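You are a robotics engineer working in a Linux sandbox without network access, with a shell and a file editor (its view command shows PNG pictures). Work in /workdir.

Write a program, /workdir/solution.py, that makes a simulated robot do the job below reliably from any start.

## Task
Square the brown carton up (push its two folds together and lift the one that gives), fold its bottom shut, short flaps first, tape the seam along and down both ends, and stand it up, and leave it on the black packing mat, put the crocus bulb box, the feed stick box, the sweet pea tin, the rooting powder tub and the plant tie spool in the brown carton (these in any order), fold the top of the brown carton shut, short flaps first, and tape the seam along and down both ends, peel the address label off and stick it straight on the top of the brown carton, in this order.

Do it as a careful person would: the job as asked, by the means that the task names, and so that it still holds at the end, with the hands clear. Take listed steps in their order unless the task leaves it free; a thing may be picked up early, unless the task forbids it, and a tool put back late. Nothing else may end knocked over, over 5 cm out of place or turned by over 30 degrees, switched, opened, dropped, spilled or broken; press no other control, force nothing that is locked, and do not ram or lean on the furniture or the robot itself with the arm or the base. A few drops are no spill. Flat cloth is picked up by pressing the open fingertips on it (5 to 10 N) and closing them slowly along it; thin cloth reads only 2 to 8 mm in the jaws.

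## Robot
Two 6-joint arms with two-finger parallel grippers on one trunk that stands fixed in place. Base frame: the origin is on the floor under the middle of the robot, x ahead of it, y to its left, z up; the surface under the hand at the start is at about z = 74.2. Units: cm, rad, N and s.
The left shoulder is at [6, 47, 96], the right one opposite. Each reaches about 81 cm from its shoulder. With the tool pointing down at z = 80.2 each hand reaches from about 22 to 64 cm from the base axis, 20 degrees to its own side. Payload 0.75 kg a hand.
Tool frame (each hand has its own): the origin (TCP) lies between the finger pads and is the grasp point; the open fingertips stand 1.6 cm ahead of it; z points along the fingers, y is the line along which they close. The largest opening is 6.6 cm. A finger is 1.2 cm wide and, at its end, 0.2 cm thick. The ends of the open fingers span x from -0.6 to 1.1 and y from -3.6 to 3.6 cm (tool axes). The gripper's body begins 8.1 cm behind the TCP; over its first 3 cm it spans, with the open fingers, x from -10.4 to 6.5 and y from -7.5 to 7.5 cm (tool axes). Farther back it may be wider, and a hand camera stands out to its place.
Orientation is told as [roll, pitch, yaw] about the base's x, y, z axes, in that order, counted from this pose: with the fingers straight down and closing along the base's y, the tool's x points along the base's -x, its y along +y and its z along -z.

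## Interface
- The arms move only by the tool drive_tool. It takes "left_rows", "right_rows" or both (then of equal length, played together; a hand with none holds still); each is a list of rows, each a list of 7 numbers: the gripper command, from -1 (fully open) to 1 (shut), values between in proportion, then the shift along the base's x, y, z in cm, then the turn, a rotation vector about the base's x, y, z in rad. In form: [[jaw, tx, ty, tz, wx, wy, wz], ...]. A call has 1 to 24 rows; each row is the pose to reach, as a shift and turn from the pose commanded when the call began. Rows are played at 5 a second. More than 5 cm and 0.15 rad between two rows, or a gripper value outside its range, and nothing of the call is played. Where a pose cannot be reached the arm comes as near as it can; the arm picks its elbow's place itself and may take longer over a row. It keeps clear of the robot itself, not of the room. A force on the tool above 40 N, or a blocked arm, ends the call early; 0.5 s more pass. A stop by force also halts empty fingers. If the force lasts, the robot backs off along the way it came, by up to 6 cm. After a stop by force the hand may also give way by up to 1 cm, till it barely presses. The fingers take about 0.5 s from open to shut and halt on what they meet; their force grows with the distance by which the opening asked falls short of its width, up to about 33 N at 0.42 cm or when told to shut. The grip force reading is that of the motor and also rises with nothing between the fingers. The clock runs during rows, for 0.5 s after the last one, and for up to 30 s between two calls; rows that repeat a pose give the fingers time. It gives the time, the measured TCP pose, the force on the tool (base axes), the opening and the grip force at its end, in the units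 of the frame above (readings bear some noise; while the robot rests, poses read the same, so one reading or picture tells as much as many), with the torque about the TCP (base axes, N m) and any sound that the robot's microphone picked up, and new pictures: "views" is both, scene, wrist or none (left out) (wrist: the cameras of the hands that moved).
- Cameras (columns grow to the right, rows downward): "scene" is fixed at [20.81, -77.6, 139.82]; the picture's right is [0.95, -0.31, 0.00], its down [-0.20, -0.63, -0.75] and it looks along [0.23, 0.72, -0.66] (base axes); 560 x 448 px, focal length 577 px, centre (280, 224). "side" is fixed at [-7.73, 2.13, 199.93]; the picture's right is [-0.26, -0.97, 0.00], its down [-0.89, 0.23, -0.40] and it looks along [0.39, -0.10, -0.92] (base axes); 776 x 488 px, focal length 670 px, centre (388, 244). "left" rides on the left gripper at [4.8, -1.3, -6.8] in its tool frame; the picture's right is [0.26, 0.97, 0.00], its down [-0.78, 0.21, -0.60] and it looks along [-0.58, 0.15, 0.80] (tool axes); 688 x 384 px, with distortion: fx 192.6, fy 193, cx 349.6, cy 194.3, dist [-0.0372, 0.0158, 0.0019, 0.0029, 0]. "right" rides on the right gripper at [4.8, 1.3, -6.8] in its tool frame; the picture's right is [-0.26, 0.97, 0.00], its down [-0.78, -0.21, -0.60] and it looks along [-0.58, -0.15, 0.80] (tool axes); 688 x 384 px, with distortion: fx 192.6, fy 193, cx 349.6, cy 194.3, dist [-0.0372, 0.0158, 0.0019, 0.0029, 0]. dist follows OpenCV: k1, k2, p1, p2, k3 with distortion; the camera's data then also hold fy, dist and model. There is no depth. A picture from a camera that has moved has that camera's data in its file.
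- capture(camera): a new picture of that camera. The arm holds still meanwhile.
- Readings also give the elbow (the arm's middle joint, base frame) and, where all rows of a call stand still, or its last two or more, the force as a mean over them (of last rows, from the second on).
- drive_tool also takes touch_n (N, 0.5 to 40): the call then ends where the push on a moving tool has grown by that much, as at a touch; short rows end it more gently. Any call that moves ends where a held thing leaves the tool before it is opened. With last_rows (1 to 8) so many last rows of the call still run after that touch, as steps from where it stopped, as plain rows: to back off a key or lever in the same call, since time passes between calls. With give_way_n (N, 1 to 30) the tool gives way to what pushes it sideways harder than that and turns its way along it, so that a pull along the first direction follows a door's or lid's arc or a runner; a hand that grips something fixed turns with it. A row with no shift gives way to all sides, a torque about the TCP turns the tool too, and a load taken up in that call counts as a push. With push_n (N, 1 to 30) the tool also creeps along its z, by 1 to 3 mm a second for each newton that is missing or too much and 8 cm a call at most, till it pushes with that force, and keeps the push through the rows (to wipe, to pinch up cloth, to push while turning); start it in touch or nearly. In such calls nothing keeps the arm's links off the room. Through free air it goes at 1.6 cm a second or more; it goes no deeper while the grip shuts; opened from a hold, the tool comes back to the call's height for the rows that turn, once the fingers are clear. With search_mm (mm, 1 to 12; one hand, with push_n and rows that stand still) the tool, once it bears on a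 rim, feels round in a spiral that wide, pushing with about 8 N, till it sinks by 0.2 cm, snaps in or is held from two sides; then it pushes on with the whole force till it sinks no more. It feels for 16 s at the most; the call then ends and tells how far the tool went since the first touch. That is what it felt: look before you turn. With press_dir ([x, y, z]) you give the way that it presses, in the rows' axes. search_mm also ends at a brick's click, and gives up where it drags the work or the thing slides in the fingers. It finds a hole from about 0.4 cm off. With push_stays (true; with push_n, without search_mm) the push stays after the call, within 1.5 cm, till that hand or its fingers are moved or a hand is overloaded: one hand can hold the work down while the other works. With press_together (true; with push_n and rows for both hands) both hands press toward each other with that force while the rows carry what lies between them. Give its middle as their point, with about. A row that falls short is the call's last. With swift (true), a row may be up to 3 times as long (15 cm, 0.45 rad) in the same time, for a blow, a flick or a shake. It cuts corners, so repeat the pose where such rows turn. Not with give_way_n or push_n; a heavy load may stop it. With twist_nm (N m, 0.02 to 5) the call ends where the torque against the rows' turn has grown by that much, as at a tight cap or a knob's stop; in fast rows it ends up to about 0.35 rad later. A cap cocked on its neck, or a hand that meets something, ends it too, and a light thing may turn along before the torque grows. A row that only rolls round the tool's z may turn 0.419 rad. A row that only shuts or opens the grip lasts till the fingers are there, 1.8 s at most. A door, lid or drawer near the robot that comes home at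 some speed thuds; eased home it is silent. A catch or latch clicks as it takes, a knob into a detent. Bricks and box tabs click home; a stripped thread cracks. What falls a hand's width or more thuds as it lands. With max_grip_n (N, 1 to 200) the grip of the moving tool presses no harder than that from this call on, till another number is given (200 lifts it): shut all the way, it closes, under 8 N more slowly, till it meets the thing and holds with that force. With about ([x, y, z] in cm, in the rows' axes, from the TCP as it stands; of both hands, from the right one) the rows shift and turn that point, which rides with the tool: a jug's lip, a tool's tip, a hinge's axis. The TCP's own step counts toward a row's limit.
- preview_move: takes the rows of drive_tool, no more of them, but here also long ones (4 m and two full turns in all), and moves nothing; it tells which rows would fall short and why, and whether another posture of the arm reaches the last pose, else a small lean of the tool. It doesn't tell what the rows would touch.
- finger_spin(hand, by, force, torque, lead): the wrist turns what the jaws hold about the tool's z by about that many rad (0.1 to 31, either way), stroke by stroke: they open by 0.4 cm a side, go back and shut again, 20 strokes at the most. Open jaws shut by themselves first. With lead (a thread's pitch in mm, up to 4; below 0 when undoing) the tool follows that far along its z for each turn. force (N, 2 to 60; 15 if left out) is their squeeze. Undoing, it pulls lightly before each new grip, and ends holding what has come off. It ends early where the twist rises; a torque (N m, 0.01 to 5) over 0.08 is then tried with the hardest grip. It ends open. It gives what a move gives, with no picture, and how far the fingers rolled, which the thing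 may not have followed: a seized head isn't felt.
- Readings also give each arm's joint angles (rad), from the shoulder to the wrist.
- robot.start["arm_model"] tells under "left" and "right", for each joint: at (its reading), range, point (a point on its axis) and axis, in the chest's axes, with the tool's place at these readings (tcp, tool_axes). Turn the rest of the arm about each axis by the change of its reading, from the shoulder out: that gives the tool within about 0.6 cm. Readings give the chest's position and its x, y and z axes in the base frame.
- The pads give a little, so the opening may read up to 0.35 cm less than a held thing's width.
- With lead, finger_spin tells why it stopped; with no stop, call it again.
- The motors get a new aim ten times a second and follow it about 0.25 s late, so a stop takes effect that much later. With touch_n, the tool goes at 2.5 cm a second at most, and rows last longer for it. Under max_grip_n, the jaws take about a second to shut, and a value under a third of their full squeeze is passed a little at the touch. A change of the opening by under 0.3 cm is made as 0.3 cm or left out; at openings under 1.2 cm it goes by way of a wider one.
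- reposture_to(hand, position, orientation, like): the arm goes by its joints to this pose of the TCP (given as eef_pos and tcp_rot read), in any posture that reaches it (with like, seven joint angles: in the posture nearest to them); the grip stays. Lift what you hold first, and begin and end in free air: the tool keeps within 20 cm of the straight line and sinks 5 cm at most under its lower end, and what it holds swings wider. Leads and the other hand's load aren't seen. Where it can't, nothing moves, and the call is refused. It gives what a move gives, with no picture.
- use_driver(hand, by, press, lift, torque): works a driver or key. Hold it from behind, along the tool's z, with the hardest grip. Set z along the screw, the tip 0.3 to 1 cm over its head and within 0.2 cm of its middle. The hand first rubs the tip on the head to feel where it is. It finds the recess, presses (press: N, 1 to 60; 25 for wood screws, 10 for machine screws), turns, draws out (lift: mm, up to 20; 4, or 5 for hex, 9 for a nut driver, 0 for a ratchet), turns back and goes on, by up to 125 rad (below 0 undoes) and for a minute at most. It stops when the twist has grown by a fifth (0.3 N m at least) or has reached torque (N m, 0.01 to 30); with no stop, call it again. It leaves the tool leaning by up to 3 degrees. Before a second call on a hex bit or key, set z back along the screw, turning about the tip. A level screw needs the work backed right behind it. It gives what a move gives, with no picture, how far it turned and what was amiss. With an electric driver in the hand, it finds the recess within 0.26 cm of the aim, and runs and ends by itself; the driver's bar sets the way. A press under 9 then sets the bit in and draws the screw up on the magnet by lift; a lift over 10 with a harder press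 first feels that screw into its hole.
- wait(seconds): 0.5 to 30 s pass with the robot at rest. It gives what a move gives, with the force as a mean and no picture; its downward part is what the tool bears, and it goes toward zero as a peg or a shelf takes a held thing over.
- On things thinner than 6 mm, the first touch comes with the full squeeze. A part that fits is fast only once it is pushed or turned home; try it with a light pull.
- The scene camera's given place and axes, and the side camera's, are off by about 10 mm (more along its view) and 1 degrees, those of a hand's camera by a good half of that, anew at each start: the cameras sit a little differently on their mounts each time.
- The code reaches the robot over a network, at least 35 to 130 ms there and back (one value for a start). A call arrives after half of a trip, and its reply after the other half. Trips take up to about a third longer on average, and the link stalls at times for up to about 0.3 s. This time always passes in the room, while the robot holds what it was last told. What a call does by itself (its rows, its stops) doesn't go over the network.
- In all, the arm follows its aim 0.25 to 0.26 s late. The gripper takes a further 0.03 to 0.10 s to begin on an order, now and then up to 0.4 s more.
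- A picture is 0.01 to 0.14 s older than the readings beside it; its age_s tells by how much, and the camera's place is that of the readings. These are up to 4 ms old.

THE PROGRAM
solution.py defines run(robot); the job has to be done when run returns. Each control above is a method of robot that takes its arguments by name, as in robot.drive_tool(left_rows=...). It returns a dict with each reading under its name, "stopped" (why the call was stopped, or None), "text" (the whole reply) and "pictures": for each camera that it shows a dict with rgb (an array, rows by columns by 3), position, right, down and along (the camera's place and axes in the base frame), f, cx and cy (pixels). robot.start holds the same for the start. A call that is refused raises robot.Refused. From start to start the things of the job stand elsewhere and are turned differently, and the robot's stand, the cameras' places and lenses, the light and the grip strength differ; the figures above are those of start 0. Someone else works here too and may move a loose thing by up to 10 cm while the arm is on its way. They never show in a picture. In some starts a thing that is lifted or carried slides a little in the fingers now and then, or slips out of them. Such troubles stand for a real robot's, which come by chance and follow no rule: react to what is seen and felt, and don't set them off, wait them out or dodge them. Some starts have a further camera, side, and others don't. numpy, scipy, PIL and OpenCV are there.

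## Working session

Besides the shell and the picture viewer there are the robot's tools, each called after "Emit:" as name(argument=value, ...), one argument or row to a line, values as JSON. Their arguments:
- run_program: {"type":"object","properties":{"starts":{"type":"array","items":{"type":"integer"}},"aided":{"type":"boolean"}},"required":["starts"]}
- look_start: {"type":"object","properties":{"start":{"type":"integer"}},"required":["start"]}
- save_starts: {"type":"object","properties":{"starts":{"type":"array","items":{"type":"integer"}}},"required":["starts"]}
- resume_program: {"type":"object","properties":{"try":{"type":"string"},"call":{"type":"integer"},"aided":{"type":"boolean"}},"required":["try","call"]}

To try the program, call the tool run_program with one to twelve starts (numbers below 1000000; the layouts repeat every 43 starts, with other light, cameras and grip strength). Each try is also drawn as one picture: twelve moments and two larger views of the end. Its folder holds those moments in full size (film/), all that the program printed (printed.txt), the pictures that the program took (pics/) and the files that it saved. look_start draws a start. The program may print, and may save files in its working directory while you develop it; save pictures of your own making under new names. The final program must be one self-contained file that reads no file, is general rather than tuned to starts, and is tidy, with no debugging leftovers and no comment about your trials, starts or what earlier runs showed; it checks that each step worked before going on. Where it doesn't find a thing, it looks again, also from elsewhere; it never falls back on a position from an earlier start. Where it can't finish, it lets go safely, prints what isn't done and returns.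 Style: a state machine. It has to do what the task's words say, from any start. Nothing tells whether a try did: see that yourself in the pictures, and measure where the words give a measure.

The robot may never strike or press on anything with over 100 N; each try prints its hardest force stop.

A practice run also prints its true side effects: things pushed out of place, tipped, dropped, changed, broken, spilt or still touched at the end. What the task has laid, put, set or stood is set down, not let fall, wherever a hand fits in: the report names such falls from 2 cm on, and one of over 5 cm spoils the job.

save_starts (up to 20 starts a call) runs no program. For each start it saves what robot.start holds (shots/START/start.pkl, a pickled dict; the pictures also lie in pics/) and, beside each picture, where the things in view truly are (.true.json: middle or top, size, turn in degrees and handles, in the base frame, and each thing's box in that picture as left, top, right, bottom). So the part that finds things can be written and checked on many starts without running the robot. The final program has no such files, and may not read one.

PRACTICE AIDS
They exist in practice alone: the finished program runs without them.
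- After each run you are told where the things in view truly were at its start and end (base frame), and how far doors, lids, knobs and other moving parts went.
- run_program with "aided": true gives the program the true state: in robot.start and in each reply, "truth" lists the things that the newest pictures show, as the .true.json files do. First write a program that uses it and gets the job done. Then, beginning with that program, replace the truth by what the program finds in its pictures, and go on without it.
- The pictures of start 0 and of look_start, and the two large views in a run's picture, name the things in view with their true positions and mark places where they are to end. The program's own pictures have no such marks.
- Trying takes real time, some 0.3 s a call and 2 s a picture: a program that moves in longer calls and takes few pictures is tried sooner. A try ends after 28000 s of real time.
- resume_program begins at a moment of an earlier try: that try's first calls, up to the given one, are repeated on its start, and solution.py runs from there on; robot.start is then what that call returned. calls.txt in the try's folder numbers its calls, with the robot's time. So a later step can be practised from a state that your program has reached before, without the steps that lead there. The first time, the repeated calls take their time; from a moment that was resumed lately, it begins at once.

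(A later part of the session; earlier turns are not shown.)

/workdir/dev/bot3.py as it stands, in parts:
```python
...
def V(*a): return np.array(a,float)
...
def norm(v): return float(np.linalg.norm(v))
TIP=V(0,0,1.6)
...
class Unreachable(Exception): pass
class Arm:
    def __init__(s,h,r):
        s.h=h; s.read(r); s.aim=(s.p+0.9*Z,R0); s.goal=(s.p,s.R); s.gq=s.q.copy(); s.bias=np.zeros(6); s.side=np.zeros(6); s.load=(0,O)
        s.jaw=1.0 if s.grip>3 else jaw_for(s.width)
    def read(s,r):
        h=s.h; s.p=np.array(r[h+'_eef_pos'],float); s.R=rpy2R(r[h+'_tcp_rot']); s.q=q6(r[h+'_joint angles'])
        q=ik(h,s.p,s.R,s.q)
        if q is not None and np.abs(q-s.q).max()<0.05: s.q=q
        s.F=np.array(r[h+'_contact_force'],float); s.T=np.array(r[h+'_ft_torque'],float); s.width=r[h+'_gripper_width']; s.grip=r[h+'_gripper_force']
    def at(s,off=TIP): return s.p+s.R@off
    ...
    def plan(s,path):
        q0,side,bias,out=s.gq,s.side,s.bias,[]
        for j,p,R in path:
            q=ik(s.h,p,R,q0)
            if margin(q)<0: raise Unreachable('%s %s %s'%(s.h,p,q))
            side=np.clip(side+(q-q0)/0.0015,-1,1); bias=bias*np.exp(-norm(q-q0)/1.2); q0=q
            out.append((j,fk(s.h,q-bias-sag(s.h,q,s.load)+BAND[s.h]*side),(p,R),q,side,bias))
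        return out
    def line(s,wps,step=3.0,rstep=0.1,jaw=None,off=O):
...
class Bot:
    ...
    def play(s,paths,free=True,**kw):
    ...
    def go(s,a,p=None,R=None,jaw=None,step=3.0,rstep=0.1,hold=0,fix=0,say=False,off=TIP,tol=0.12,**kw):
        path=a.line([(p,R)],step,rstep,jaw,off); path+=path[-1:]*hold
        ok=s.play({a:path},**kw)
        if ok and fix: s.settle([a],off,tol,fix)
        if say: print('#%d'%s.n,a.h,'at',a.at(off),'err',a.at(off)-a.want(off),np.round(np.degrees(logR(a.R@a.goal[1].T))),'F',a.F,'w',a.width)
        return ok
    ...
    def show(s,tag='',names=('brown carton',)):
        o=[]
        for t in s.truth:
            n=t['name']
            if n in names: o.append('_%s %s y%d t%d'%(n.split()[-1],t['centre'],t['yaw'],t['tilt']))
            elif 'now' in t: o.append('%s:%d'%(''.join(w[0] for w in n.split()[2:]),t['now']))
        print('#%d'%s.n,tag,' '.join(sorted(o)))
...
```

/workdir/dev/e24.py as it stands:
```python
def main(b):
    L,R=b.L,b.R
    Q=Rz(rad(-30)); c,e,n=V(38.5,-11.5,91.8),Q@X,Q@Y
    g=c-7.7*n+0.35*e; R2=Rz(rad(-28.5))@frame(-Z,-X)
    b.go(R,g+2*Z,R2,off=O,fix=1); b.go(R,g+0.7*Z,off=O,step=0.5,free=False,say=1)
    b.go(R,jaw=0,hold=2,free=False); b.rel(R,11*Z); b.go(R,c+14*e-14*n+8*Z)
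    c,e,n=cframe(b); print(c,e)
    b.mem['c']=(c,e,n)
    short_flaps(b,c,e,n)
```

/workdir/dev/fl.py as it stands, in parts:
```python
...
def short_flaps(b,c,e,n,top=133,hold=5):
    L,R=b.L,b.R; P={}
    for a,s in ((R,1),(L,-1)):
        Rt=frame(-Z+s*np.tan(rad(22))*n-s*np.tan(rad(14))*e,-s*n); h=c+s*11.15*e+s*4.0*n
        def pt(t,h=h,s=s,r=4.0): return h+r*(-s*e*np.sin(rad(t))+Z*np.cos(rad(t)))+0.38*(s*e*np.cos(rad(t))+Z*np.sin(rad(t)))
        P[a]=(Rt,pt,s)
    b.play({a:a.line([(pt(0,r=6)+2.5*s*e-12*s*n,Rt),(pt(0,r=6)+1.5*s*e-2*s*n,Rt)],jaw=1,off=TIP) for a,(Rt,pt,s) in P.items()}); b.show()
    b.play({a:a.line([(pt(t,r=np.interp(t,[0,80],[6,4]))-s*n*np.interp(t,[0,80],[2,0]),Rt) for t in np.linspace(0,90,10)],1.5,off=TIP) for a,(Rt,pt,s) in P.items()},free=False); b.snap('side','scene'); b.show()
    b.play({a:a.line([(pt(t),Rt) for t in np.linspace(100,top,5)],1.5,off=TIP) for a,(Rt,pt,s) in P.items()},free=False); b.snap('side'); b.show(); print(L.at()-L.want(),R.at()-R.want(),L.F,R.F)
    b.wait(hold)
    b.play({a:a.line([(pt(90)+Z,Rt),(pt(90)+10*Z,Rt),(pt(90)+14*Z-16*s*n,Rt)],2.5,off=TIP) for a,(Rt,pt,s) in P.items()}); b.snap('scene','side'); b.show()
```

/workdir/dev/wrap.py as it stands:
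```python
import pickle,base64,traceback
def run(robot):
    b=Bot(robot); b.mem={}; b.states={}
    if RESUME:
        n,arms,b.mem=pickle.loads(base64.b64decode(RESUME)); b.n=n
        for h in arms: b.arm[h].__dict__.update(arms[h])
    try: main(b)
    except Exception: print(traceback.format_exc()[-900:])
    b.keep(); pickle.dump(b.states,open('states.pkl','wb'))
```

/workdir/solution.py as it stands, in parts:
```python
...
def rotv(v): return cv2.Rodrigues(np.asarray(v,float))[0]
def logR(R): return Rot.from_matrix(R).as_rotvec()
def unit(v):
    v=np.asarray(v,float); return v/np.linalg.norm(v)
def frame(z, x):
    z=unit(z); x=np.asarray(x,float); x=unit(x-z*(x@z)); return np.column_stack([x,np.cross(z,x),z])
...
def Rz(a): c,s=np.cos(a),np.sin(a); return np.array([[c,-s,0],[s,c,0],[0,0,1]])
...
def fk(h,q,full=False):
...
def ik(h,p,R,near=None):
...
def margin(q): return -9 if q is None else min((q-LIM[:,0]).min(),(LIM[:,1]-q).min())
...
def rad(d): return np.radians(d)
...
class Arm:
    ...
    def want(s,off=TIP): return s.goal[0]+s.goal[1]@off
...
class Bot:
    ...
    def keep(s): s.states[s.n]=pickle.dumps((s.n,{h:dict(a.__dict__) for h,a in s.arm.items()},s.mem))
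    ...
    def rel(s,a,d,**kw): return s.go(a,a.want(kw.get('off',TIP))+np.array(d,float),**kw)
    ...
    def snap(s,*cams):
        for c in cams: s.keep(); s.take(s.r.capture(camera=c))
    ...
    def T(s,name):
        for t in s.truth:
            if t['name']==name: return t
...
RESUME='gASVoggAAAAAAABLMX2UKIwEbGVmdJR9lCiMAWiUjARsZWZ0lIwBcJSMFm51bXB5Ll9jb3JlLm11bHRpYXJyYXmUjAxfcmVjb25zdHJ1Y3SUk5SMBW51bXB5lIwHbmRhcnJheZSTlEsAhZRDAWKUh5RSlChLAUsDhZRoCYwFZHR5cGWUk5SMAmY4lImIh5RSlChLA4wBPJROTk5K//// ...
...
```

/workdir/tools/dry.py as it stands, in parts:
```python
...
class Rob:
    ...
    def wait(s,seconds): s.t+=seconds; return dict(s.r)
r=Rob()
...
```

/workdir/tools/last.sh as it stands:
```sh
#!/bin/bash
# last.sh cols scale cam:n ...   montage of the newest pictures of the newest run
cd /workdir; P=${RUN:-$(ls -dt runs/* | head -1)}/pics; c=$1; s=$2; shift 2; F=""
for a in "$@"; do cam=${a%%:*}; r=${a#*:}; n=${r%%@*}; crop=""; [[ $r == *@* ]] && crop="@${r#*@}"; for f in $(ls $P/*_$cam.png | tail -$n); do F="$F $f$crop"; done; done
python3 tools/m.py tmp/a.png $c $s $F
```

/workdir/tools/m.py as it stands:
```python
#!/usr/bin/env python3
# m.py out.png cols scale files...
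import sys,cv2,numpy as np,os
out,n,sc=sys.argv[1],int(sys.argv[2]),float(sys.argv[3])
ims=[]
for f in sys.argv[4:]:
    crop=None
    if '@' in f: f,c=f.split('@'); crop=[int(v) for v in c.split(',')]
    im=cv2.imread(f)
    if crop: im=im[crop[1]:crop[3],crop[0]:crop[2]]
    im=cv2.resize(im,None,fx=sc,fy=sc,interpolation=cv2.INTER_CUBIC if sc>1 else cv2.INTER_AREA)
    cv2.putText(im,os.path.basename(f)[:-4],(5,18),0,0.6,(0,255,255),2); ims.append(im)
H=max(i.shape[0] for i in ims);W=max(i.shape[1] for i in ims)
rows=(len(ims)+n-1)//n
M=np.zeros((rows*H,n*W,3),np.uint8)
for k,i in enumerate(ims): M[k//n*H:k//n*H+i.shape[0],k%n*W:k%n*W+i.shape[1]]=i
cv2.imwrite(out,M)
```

```bash
cd /workdir; cat > dev/plan.py <<'EOF'
class Box:
    def __init__(s,centre,size,R=np.eye(3),round=False):
        s.c,s.half,s.R,s.round=np.array(centre,float),np.array(size,float)/2,R,round
    def dist(s,P):
        Q=np.abs((P-s.c)@s.R)
        d=np.stack([np.hypot(Q[...,0],Q[...,1])-s.half[0],Q[...,2]-s.half[2]],-1) if s.round else Q-s.half
        return np.linalg.norm(np.maximum(d,0),axis=-1)+np.minimum(d.max(-1),0)
BODY=np.array([[x,y,-9.8,1.8] for x in (-2,2) for y in (-5.9,-3,0,3,5.9)]+[[-5.3,0,-11.5,2.6],[-8,1,-11,2.6],[-8,-1,-11,2.6],[4.6,0,-8.6,2.1],[0,0,-13,3.2],[0,0,-16.5,3.2],[0,0,-20,3.6]])
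FINGER=np.array([[0,.2,1.0,.7],[-.1,.55,-.8,1.1],[-.3,1.0,-3.2,1.7],[-.5,1.4,-6.2,2.2]])
def hand_balls(width):
    f=FINGER+[0,width/2,0,0]
    return np.vstack([f,f*[1,-1,1,1],BODY])
def arm_balls(h,q,hand):
    p,F,_,pt=fk(h,q,True); k=np.linspace(0,1,7)[1:,None]
    links=np.vstack([pt[3]+(pt[2]-pt[3])*k,pt[2]+(pt[0]-pt[2])*k[:4]])
    return np.vstack([np.c_[p+hand[:,:3]@F.T,hand[:,3]],np.c_[links,np.full(len(links),3.6)]])
def solve(h,p,R):
    q=ik(h,p,R)
    return q if margin(q)>0.04 and q[4]>0.2 else None
class Planner:
    def __init__(s,a,boxes,balls,width):
        s.a,s.boxes,s.other=a,boxes,balls
        s.hand=np.vstack([hand_balls(width),a.held])
    def clear(s,qs):
        B=np.array([arm_balls(s.a.h,q,s.hand) for q in qs]); P,r=B[...,:3],B[...,3]
        d=[(x.dist(P)-r).min(1) for x in s.boxes]
        d.append((np.linalg.norm(P[:,:,None]-s.other[:,:3],axis=-1)-r[...,None]-s.other[:,3]).min((1,2))-1.0)
        return np.array(d).T
    def ok(s,qs): return qs is not None and (s.clear(qs)>s.need).all()
    def joints(s,q0,q1):
        return np.linspace(q0,q1,int(np.abs((q1-q0)*[1,1,1,.5,.6,.4]).max()/0.05)+2)
    def straight(s,q0,q1):
        (p0,Ra),(p1,Rb)=fk(s.a.h,q0),fk(s.a.h,q1); w=logR(Rb@Ra.T); qs=[q0]
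        for t in np.linspace(0,1,int(max(norm(p1-p0)/2,norm(w)/0.08))+2)[1:]:
            q=ik(s.a.h,p0+(p1-p0)*t,rotv(w*t)@Ra,qs[-1])
            if margin(q)<0.02 or q[4]<0.2 or np.abs(q-qs[-1]).max()>0.25: return None
            qs.append(q)
        return np.array(qs) if np.abs(qs[-1]-q1).max()<0.01 else None
    def link(s,q0,q1):
        for way in (s.straight,s.joints):
            qs=way(q0,q1)
            if s.ok(qs): return qs
    def route(s,q0,q1,gap=2.0):
        s.need=np.minimum(gap,s.clear([q0,q1]).min(0)-0.15)
        qs=s.link(q0,q1)
        if qs is not None: return qs
        rng=np.random.default_rng(0); ends=[[q0[None]],[q1[None]]]; found=[]
        for i in range(600):
            tree,other=ends[i%2],ends[1-i%2]; stem=tree[rng.integers(len(tree))]
            t=rng.uniform(0,0.6)*(rng.random()<0.7); p,R=fk(s.a.h,stem[-1]+t*(other[0][0]-stem[-1]))
            q=solve(s.a.h,p+(rng.normal(size=3)+[0,0,0.8])*rng.uniform(2,9),rotv(rng.normal(size=3)*0.15)@R)
            if q is None or not s.ok([q]): continue
            leg=s.link(stem[-1],q)
            if leg is None: continue
            tree.append(np.vstack([stem,leg[1:]]))
            for far in [other[0],min(other,key=lambda v:norm(v[-1]-q))]:
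                leg=s.link(q,far[-1])
                if leg is not None:
                    qs=np.vstack([tree[-1],leg[1:],far[::-1][1:]]); found.append(qs[::-1] if i%2 else qs); break
            if len(found)>=4: break
        if not found: raise Unreachable('no way for the %s arm'%s.a.h)
        qs=min(found,key=len)
        for i in range(12):
            j,k=sorted(rng.integers(len(qs),size=2))
            leg=s.link(qs[j],qs[k]) if k>j+3 else None
            if leg is not None and len(leg)<=k-j: qs=np.vstack([qs[:j],leg,qs[k+1:]])
        return qs
def timed(h,qs,speed=1.0):
    P=[fk(h,q) for q in qs]
    d=[max(norm(b[0]-a[0])/4.0,norm(logR(b[1]@a[1].T))/0.125,np.abs(v).max()/0.16)/speed for a,b,v in zip(P,P[1:],np.diff(qs,axis=0))]
    t=np.r_[0,np.cumsum(d)]; w=np.r_[0.5,np.ones(int(t[-1])),0.6,0.25]; ts=np.cumsum(w)/w.sum()*t[-1]
    return [fk(h,np.array([np.interp(x,t,qs[:,j]) for j in range(6)])) for x in ts]
def travel(b,goals,skip=(),speed=1.0,gap=2.0,**kw):
    """goals: {arm:(point,R,off,jaw)}"""
    boxes=[x for k,x in b.world.items() if k not in skip]; routes={}; at={a:a.gq for a in (b.L,b.R)}; hands={}
    for a,(p,R,off,jaw) in goals.items():
        q=solve(a.h,p-R@off,R)
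        if q is None: raise Unreachable('%s %s %s'%(a.h,p,ik(a.h,p-R@off,R)))
        o=b.R if a is b.L else b.L; jaw=a.jaw if jaw is None else jaw
        pl=Planner(a,boxes,arm_balls(o.h,at[o],np.vstack([hand_balls(o.width),o.held])),max(a.width,3.3*(1-jaw))); hands[a]=pl.hand
        routes[a]=[(jaw,*x) for x in timed(a.h,pl.route(ik(a.h,*a.goal,a.gq),q,gap),speed)]; at[a]=q
    if len(routes)==2:
        n=max(map(len,routes.values())); B=[np.array([arm_balls(a.h,v[3],hands[a]) for v in a.plan(r+r[-1:]*(n-len(r)))]) for a,r in routes.items()]
        d=np.linalg.norm(B[0][:,:,None,:3]-B[1][:,None,:,:3],axis=-1)-B[0][:,:,None,3]-B[1][:,None,:,3]
        if d.min()>min(4,d[0].min()-0.2,d[-1].min()-0.2): return b.play(routes,**kw)
    return all(b.play({a:r},**kw) for a,r in routes.items())
def room(mat):
    m=V(mat[0],mat[1],0)
    return dict(table=Box(V(60,0,64.1),(200,300,20.2)),platform=Box(V(0,0,72),(41,120,20)),pole=Box(V(-8,0,120),(10,10,90)),
        planter=Box(m+V(18.5,48,124),(26,26,50),round=True),card=Box(m+V(31,14,85),(22,42,24)),printer=Box(m+V(24,-10,78),(16,14,8.5)))
EOF
sed -i 's/s.load=(0,O)/s.load=(0,O); s.held=np.zeros((0,4))/' dev/bot3.py
sed -i "s#'dev/bot3.py'\]#'dev/bot3.py','dev/plan.py']#" mk
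python3 - <<'EOF'
s=open('/workdir/dev/wrap.py').read()
s=s.replace("    try: main(b)","    b.world=b.mem.setdefault('world',{})\n    try: main(b)")
open('/workdir/dev/wrap.py','w').write(s)
s=open('/workdir/dev/fl.py').read()
i=s.index("    b.play({a:a.line([(pt(0,r=6)+2.5"); j=s.index("\n",i)
s=s[:i]+"    travel(b,{a:(pt(0,r=6)+2.5*s*e-2*s*n,Rt,TIP,1) for a,(Rt,pt,s) in P.items()}); b.show()"+s[j:]
s=s.replace("(pt(90)+10*Z,Rt),(pt(90)+14*Z-16*s*n,Rt)]","(pt(90)+9*Z-4*s*n,Rt)]")
open('/workdir/dev/fl.py','w').write(s)
s=open('/workdir/dev/e24.py').read()
s=s.replace("; b.go(R,c+14*e-14*n+8*Z)","; b.world.update(room((38.5,-7))); b.world['carton']=Box(c-5*Z,(23,16,25.5),Q)")
open('/workdir/dev/e24.py','w').write(s)
EOF
./mk -r 044 49 dev/sq.py dev/fl.py dev/e24.py; sed -i "s/c,e,n=cframe(b); print/print/" solution.py; time python3 tools/dry.py 21; ./mk -r 044 49 dev/sq.py dev/fl.py dev/e24.py
```

```text
Traceback (most recent call last):
  File "/workdir/tools/dry.py", line 35, in <module>
    with contextlib.redirect_stdout(buf): S.run(r)
                                          ~~~~~^^^
  File "/workdir/solution.py", line 366, in run
    b.keep(); pickle.dump(b.states,open('states.pkl','wb'))
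    ~~~~~~^^
  File "/workdir/solution.py", line 118, in keep
    def keep(s): s.states[s.n]=pickle.dumps((s.n,{h:dict(a.__dict__) for h,a in s.arm.items()},s.mem))
                               ~~~~~~~~~~~~^^^^^^^^^^^^^^^^^^^^^^^^^^^^^^^^^^^^^^^^^^^^^^^^^^^^^^^^^^^
_pickle.PicklingError: Can't pickle <class 'sol.Box'>: import of module 'sol' failed

real	0m0.751s
user	0m0.759s
sys	0m0.084s
```

```bash
cd /workdir; cat > dev/wrap.py <<'EOF'
import pickle,base64,traceback,sys,types
_m=types.ModuleType('solmod'); _m.__dict__.update(globals()); sys.modules['solmod']=_m
for _v in list(globals().values()):
    if isinstance(_v,type) and _v.__module__==__name__: _v.__module__='solmod'
def run(robot):
    b=Bot(robot); b.mem={}; b.states={}
    if RESUME:
        n,arms,b.mem=pickle.loads(base64.b64decode(RESUME)); b.n=n
        for h in arms: b.arm[h].__dict__.update(arms[h])
    b.world=b.mem.setdefault('world',{})
    try: main(b)
    except Exception as e: print('Traceback',type(e).__name__,e,[(f.name,f.lineno) for f in traceback.extract_tb(e.__traceback__)][1:])
    b.keep(); pickle.dump(b.states,open('states.pkl','wb'))
EOF
./mk -r 044 49 dev/sq.py dev/fl.py dev/e24.py; sed -i "s/c,e,n=cframe(b); print/print/" solution.py; time python3 tools/dry.py 21; ./mk -r 044 49 dev/sq.py dev/fl.py dev/e24.py
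```

```text
ok t=25
real	0m0.988s
user	0m0.914s
sys	0m0.089s
```

Emit:
resume_program(
  try="044_start21",
  call=49,
  aided=true,
)

```text
start 21: the program ran to its end; ended at 102 s after 19 calls; force stops 0; side effects: none; picture: runs/045_start21/film.png
truly, at the start (base frame, cm): brown carton middle [38.5, 0.5, 74.4], turned -90.0 degrees; black packing mat top [38.5, -7.0, 74.2], turned 90.0 degrees; crocus bulb box middle [33.4, 27.2, 76.0], turned -89.0 degrees; brown carton inside top [34.0, 0.5, 82.0], turned -90.0 degrees; feed stick box middle [42.5, 24.8, 75.2], turned -70.0 degrees; sweet pea tin middle [54.4, 19.2, 75.1], turned -37.0 degrees; rooting powder tub middle [56.6, 27.4, 76.0], turned -85.0 degrees; plant tie spool middle [56.5, 3.4, 76.0], turned 29.0 degrees; address label middle [61.5, -17.0, 81.5], turned -90.0 degrees; hanging planter middle [57.0, 41.0, 121.1], turned 90.0 degrees; brown carton front bottom flap middle [29.6, 0.5, 74.4], turned to 0.0 degrees (shut 90.0, open 0.0); brown carton back bottom flap middle [29.6, -14.5, 75.3], turned to 0.0 degrees (shut 90.0, open 0.0); brown carton left wall middle [38.5, 4.0, 75.0], turned to 2.0 degrees (shut 90.0, open 0.0); brown carton left bottom flap middle [30.0, 4.0, 75.0], turned to 0.0 degrees (shut 90.0, open 0.0); brown carton back wall middle [38.5, -14.5, 75.3], turned to 178.0 degrees (shut 90.0, open 0.0); brown carton left top flap middle [47.0, 4.0, 75.0], turned to 0.0 degrees (shut 90.0, open 0.0)
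truly, at the end (base frame, cm): brown carton middle [36.5, -2.5, 86.8], turned 160.0 degrees; black packing mat top [38.5, -7.0, 74.2], turned 90.0 degrees; crocus bulb box middle [33.4, 27.2, 76.0], turned -89.0 degrees; brown carton inside top [33.9, -9.7, 91.3], turned 160.0 degrees; feed stick box middle [42.5, 24.8, 75.2], turned -70.0 degrees; sweet pea tin middle [54.4, 19.2, 75.1], turned -37.0 degrees; rooting powder tub middle [56.6, 27.4, 76.0], turned -85.0 degrees; plant tie spool middle [56.5, 3.4, 76.0], turned 29.0 degrees; address label middle [61.5, -17.0, 81.5], turned -90.0 degrees; brown carton left bottom flap middle [43.6, -13.2, 95.3], turned to 7.6 degrees (shut 90.0, open 0.0); brown carton front bottom flap middle [36.5, -2.4, 95.7], turned to -1.5 degrees (shut 90.0, open 0.0); brown carton right bottom flap middle [26.3, -7.1, 93.1], turned to 66.0 degrees (shut 90.0, open 0.0); brown carton back bottom flap middle [30.7, -16.7, 95.7], turned to 0.1 degrees (shut 90.0, open 0.0); brown carton left wall middle [44.1, -13.4, 86.8], turned to 87.3 degrees (shut 90.0, open 0.0); brown carton right wall middle [23.0, -5.8, 86.8], turned to 87.3 degrees (shut 90.0, open 0.0); brown carton back wall middle [30.7, -16.7, 86.8], turned to 92.7 degrees (shut 90.0, open 0.0)
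truly, parts that move: brown carton front bottom flap turns from 90 (shut) to 0 (open) degrees: 0 at the start, -1.6 to 0.1 on the way, -1.5 at the end; brown carton back bottom flap turns from 90 (shut) to 0 (open) degrees: 0 at the start, 0 to 0.1 on the way, 0.1 at the end; brown carton left wall turns from 90 (shut) to 0 (open) degrees: 2 at the start, 2 to 135 on the way, 87.3 at the end; brown carton left bottom flap turns from 90 (shut) to 0 (open) degrees: 0 at the start, 0 to 20.9 on the way, 7.6 at the end; brown carton back wall turns from 90 (shut) to 0 (open) degrees: 178 at the start, 45 to 178 on the way, 92.7 at the end; brown carton left top flap turns from 90 (shut) to 0 (open) degrees: 0 at the start, 0 to 0 on the way, 0 at the end; brown carton right wall turns from 90 (shut) to 0 (open) degrees: 134.7 at the start, 87.3 to 135 on the way, 87.3 at the end; brown carton back top flap turns from 90 (shut) to 0 (open) degrees: 0 at the start, 0 to 0 on the way, 0 at the end
#52 right at [ 35.01 -18.42  92.89] err [ 0.06 -0.08  0.39] [ 0. -0. -0.] F [1.1 0.8 2. ] w 0.29
[ 38.35 -11.15  91.8 ] [ 0.86 -0.51  0.  ]
#59  _carton [42.4, -4.6, 86.8] y150 t90 bbf:0 bw:91 fbf:0 lbf:0 lw:88 rbf:0 rw:88
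#62  _carton [39.4, -4.0, 86.8] y160 t90 bbf:0 bw:91 fbf:0 lbf:20 ltf:0 lw:88 rbf:77 rw:88
#64  _carton [38.2, -3.3, 86.8] y160 t90 bbf:0 bw:91 fbf:-1 lbf:17 ltf:0 lw:88 rbf:112 rw:88
[-0.27 -0.56  0.79] [ 0.81 -0.67  1.  ] [  4.4 -11.2   3. ] [-3.3 -5.2 10.1]
#68  _carton [36.5, -2.5, 86.8] y160 t90 bbf:0 bw:92 fbf:-1 lbf:7 ltf:0 lw:87 rbf:66 rw:87
```

```bash
cd /workdir; tools/last.sh 2 1.2 scene:2@60,60,460,380 side:2@200,80,600,400
```

```text
(no output)
```

View /workdir/tmp/a.png

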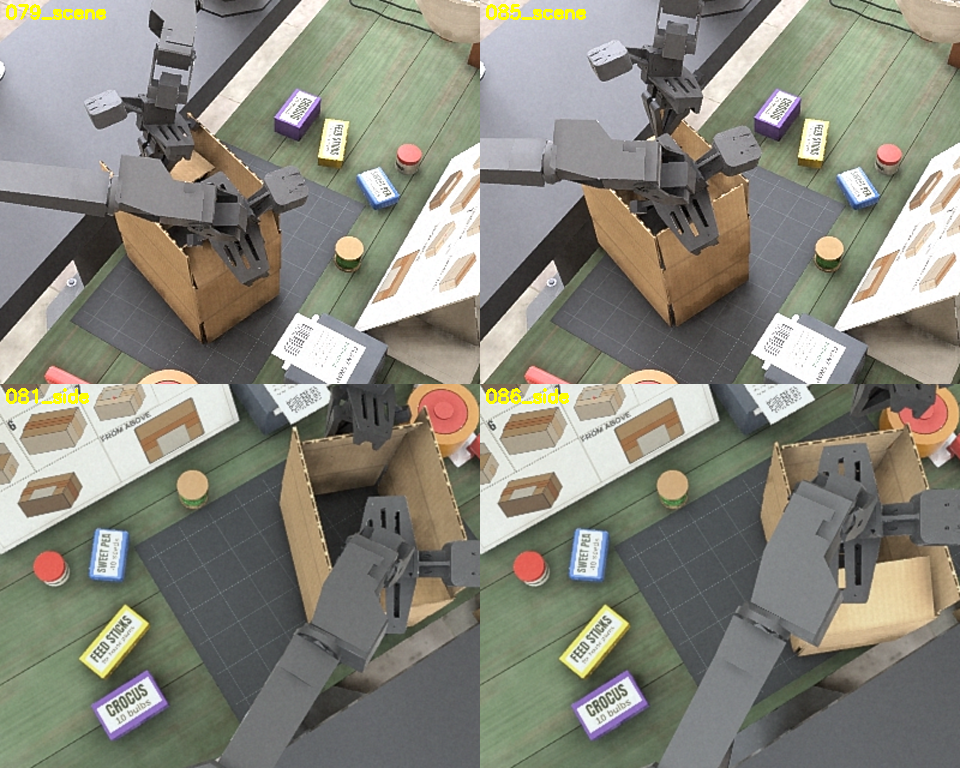

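```bash
cd /workdir; cat > dev/fl.py <<'EOF'
def cframe(b,yaw):
    b.snap('side')
    ws={n:b.T('brown carton %s wall'%n) for n in ('left','right')}
    l,r=V(*ws['left']['centre']),V(*ws['right']['centre']); c=(l+r)/2; e=unit((l-r)*[1,1,0]); e=e*np.sign(e@Rz(rad(yaw))@X)
    return c+5*Z,e,np.cross(Z,e)
def inward(out,deg): return frame(-Z*np.cos(rad(deg))-out*np.sin(rad(deg)),out)
def onflap(h,out,t,r,Rt,deep=0):
    m=out*np.cos(rad(t))+Z*np.sin(rad(t))
    return h+r*(-out*np.sin(rad(t))+Z*np.cos(rad(t)))+(0.6*abs(Rt[:,0]@m)+0.18-deep)*m
def short_flaps(b,c,e,n,top=135,hold=5):
    L,R=b.L,b.R; P={a:(c+s*11.15*e,s*e,inward(s*e,30)) for a,s in ((R,1),(L,-1))}
    travel(b,{a:(onflap(h,o,0,-1.5,Rt,-3),Rt,TIP,-1) for a,(h,o,Rt) in P.items()})
    b.play({a:a.line([(onflap(h,o,0,-1.5,Rt,-0.2),Rt)],1,off=TIP) for a,(h,o,Rt) in P.items()}); b.show()
    for a,(h,o,Rt) in P.items():
        b.play({a:a.line([(onflap(h,o,0,-1,Rt,-1),Rt),(onflap(h,o,0,4.5,Rt,-1),Rt)]+[(onflap(h,o,t,np.interp(t,[0,120],[4.8,3.4]),Rt),Rt) for t in np.linspace(0,top,14)],1.5,off=TIP)},free=False)
        b.snap('side'); b.show(); print(a.at()-a.want(),a.F); b.wait(hold)
        b.play({a:a.line([(onflap(h,o,90,2.5,Rt,-1.5),Rt),(onflap(h,o,90,-2.5,Rt,-1.5),Rt),(onflap(h,o,0,-1.5,Rt,-2),Rt),(onflap(h,o,0,-1.5,Rt,-0.1),Rt)],1.5,off=TIP)},free=False); b.snap('side'); b.show()
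    b.play({a:a.line([(onflap(h,o,0,-1.5,Rt,-4),Rt)],2,off=TIP) for a,(h,o,Rt) in P.items()}); b.snap('scene','side'); b.show()
EOF
cat > dev/e24.py <<'EOF'
def main(b):
    L,R=b.L,b.R
    Q=Rz(rad(-45)); c,e,n=V(38.5,-11.5,91.8),Q@X,Q@Y
    g=c-7.7*n+0.35*e; R2=Rz(rad(-43.5))@frame(-Z,-X)
    b.go(R,g+2*Z,R2,off=O,fix=1); b.go(R,g+0.7*Z,off=O,step=0.5,free=False,say=1)
    b.go(R,jaw=0,hold=2,free=False); b.rel(R,11*Z); b.world.update(room((38.5,-7))); b.world['carton']=Box(c-5*Z,(23,16,25.5),Q)
    c,e,n=cframe(b,-45); print(c,e)
    b.mem['c']=(c,e,n)
    short_flaps(b,c,e,n)
EOF
./mk -r 044 49 dev/sq.py dev/fl.py dev/e24.py; sed -i "s/c,e,n=cframe(b,-45); print/print/" solution.py; time python3 tools/dry.py 21; ./mk -r 044 49 dev/sq.py dev/fl.py dev/e24.py
```

```text
ok t=41
real	0m0.600s
user	0m0.685s
sys	0m0.067s
```

```bash
cd /workdir; ls; ls dev tools; cat dev/fl.py; cat dev/e24.py
```

```text
__pycache__
dev
mk
pics
runs
shots
solution.py
start0
tmp
tools
dev:
base0.py
bot0.py
bot1.py
bot2.py
bot3.py
cam.py
e1.py
e10.py
e11.py
e12.py
e13.py
e14.py
e15.py
e16.py
e17.py
e18.py
e19.py
e2.py
e20.py
e21.py
e22.py
e23.py
e24.py
e3.py
e4.py
e5.py
e6.py
e7.py
e8.py
e9.py
fl.py
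gun.py
kin.py
plan.py
sq.py
wrap.py

tools:
common.py
dry.py
fitb.py
fitc.py
fric.py
fric2.py
fric3.py
last.sh
m.py
mont.py
plot.py
rect.py
st.py
summ.py
summ2.py
def cframe(b,yaw):
    b.snap('side')
    ws={n:b.T('brown carton %s wall'%n) for n in ('left','right')}
    l,r=V(*ws['left']['centre']),V(*ws['right']['centre']); c=(l+r)/2; e=unit((l-r)*[1,1,0]); e=e*np.sign(e@Rz(rad(yaw))@X)
    return c+5*Z,e,np.cross(Z,e)
def inward(out,deg): return frame(-Z*np.cos(rad(deg))-out*np.sin(rad(deg)),out)
def onflap(h,out,t,r,Rt,deep=0):
    m=out*np.cos(rad(t))+Z*np.sin(rad(t))
    return h+r*(-out*np.sin(rad(t))+Z*np.cos(rad(t)))+(0.6*abs(Rt[:,0]@m)+0.18-deep)*m
def short_flaps(b,c,e,n,top=135,hold=5):
    L,R=b.L,b.R; P={a:(c+s*11.15*e,s*e,inward(s*e,30)) for a,s in ((R,1),(L,-1))}
    travel(b,{a:(onflap(h,o,0,-1.5,Rt,-3),Rt,TIP,-1) for a,(h,o,Rt) in P.items()})
    b.play({a:a.line([(onflap(h,o,0,-1.5,Rt,-0.2),Rt)],1,off=TIP) for a,(h,o,Rt) in P.items()}); b.show()
    for a,(h,o,Rt) in P.items():
        b.play({a:a.line([(onflap(h,o,0,-1,Rt,-1),Rt),(onflap(h,o,0,4.5,Rt,-1),Rt)]+[(onflap(h,o,t,np.interp(t,[0,120],[4.8,3.4]),Rt),Rt) for t in np.linspace(0,top,14)],1.5,off=TIP)},free=False)
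        b.snap('side'); b.show(); print(a.at()-a.want(),a.F); b.wait(hold)
        b.play({a:a.line([(onflap(h,o,90,2.5,Rt,-1.5),Rt),(onflap(h,o,90,-2.5,Rt,-1.5),Rt),(onflap(h,o,0,-1.5,Rt,-2),Rt),(onflap(h,o,0,-1.5,Rt,-0.1),Rt)],1.5,off=TIP)},free=False); b.snap('side'); b.show()
    b.play({a:a.line([(onflap(h,o,0,-1.5,Rt,-4),Rt)],2,off=TIP) for a,(h,o,Rt) in P.items()}); b.snap('scene','side'); b.show()
def main(b):
    L,R=b.L,b.R
    Q=Rz(rad(-45)); c,e,n=V(38.5,-11.5,91.8),Q@X,Q@Y
    g=c-7.7*n+0.35*e; R2=Rz(rad(-43.5))@frame(-Z,-X)
    b.go(R,g+2*Z,R2,off=O,fix=1); b.go(R,g+0.7*Z,off=O,step=0.5,free=False,say=1)
    b.go(R,jaw=0,hold=2,free=False); b.rel(R,11*Z); b.world.update(room((38.5,-7))); b.world['carton']=Box(c-5*Z,(23,16,25.5),Q)
    c,e,n=cframe(b,-45); print(c,e)
    b.mem['c']=(c,e,n)
    short_flaps(b,c,e,n)
```

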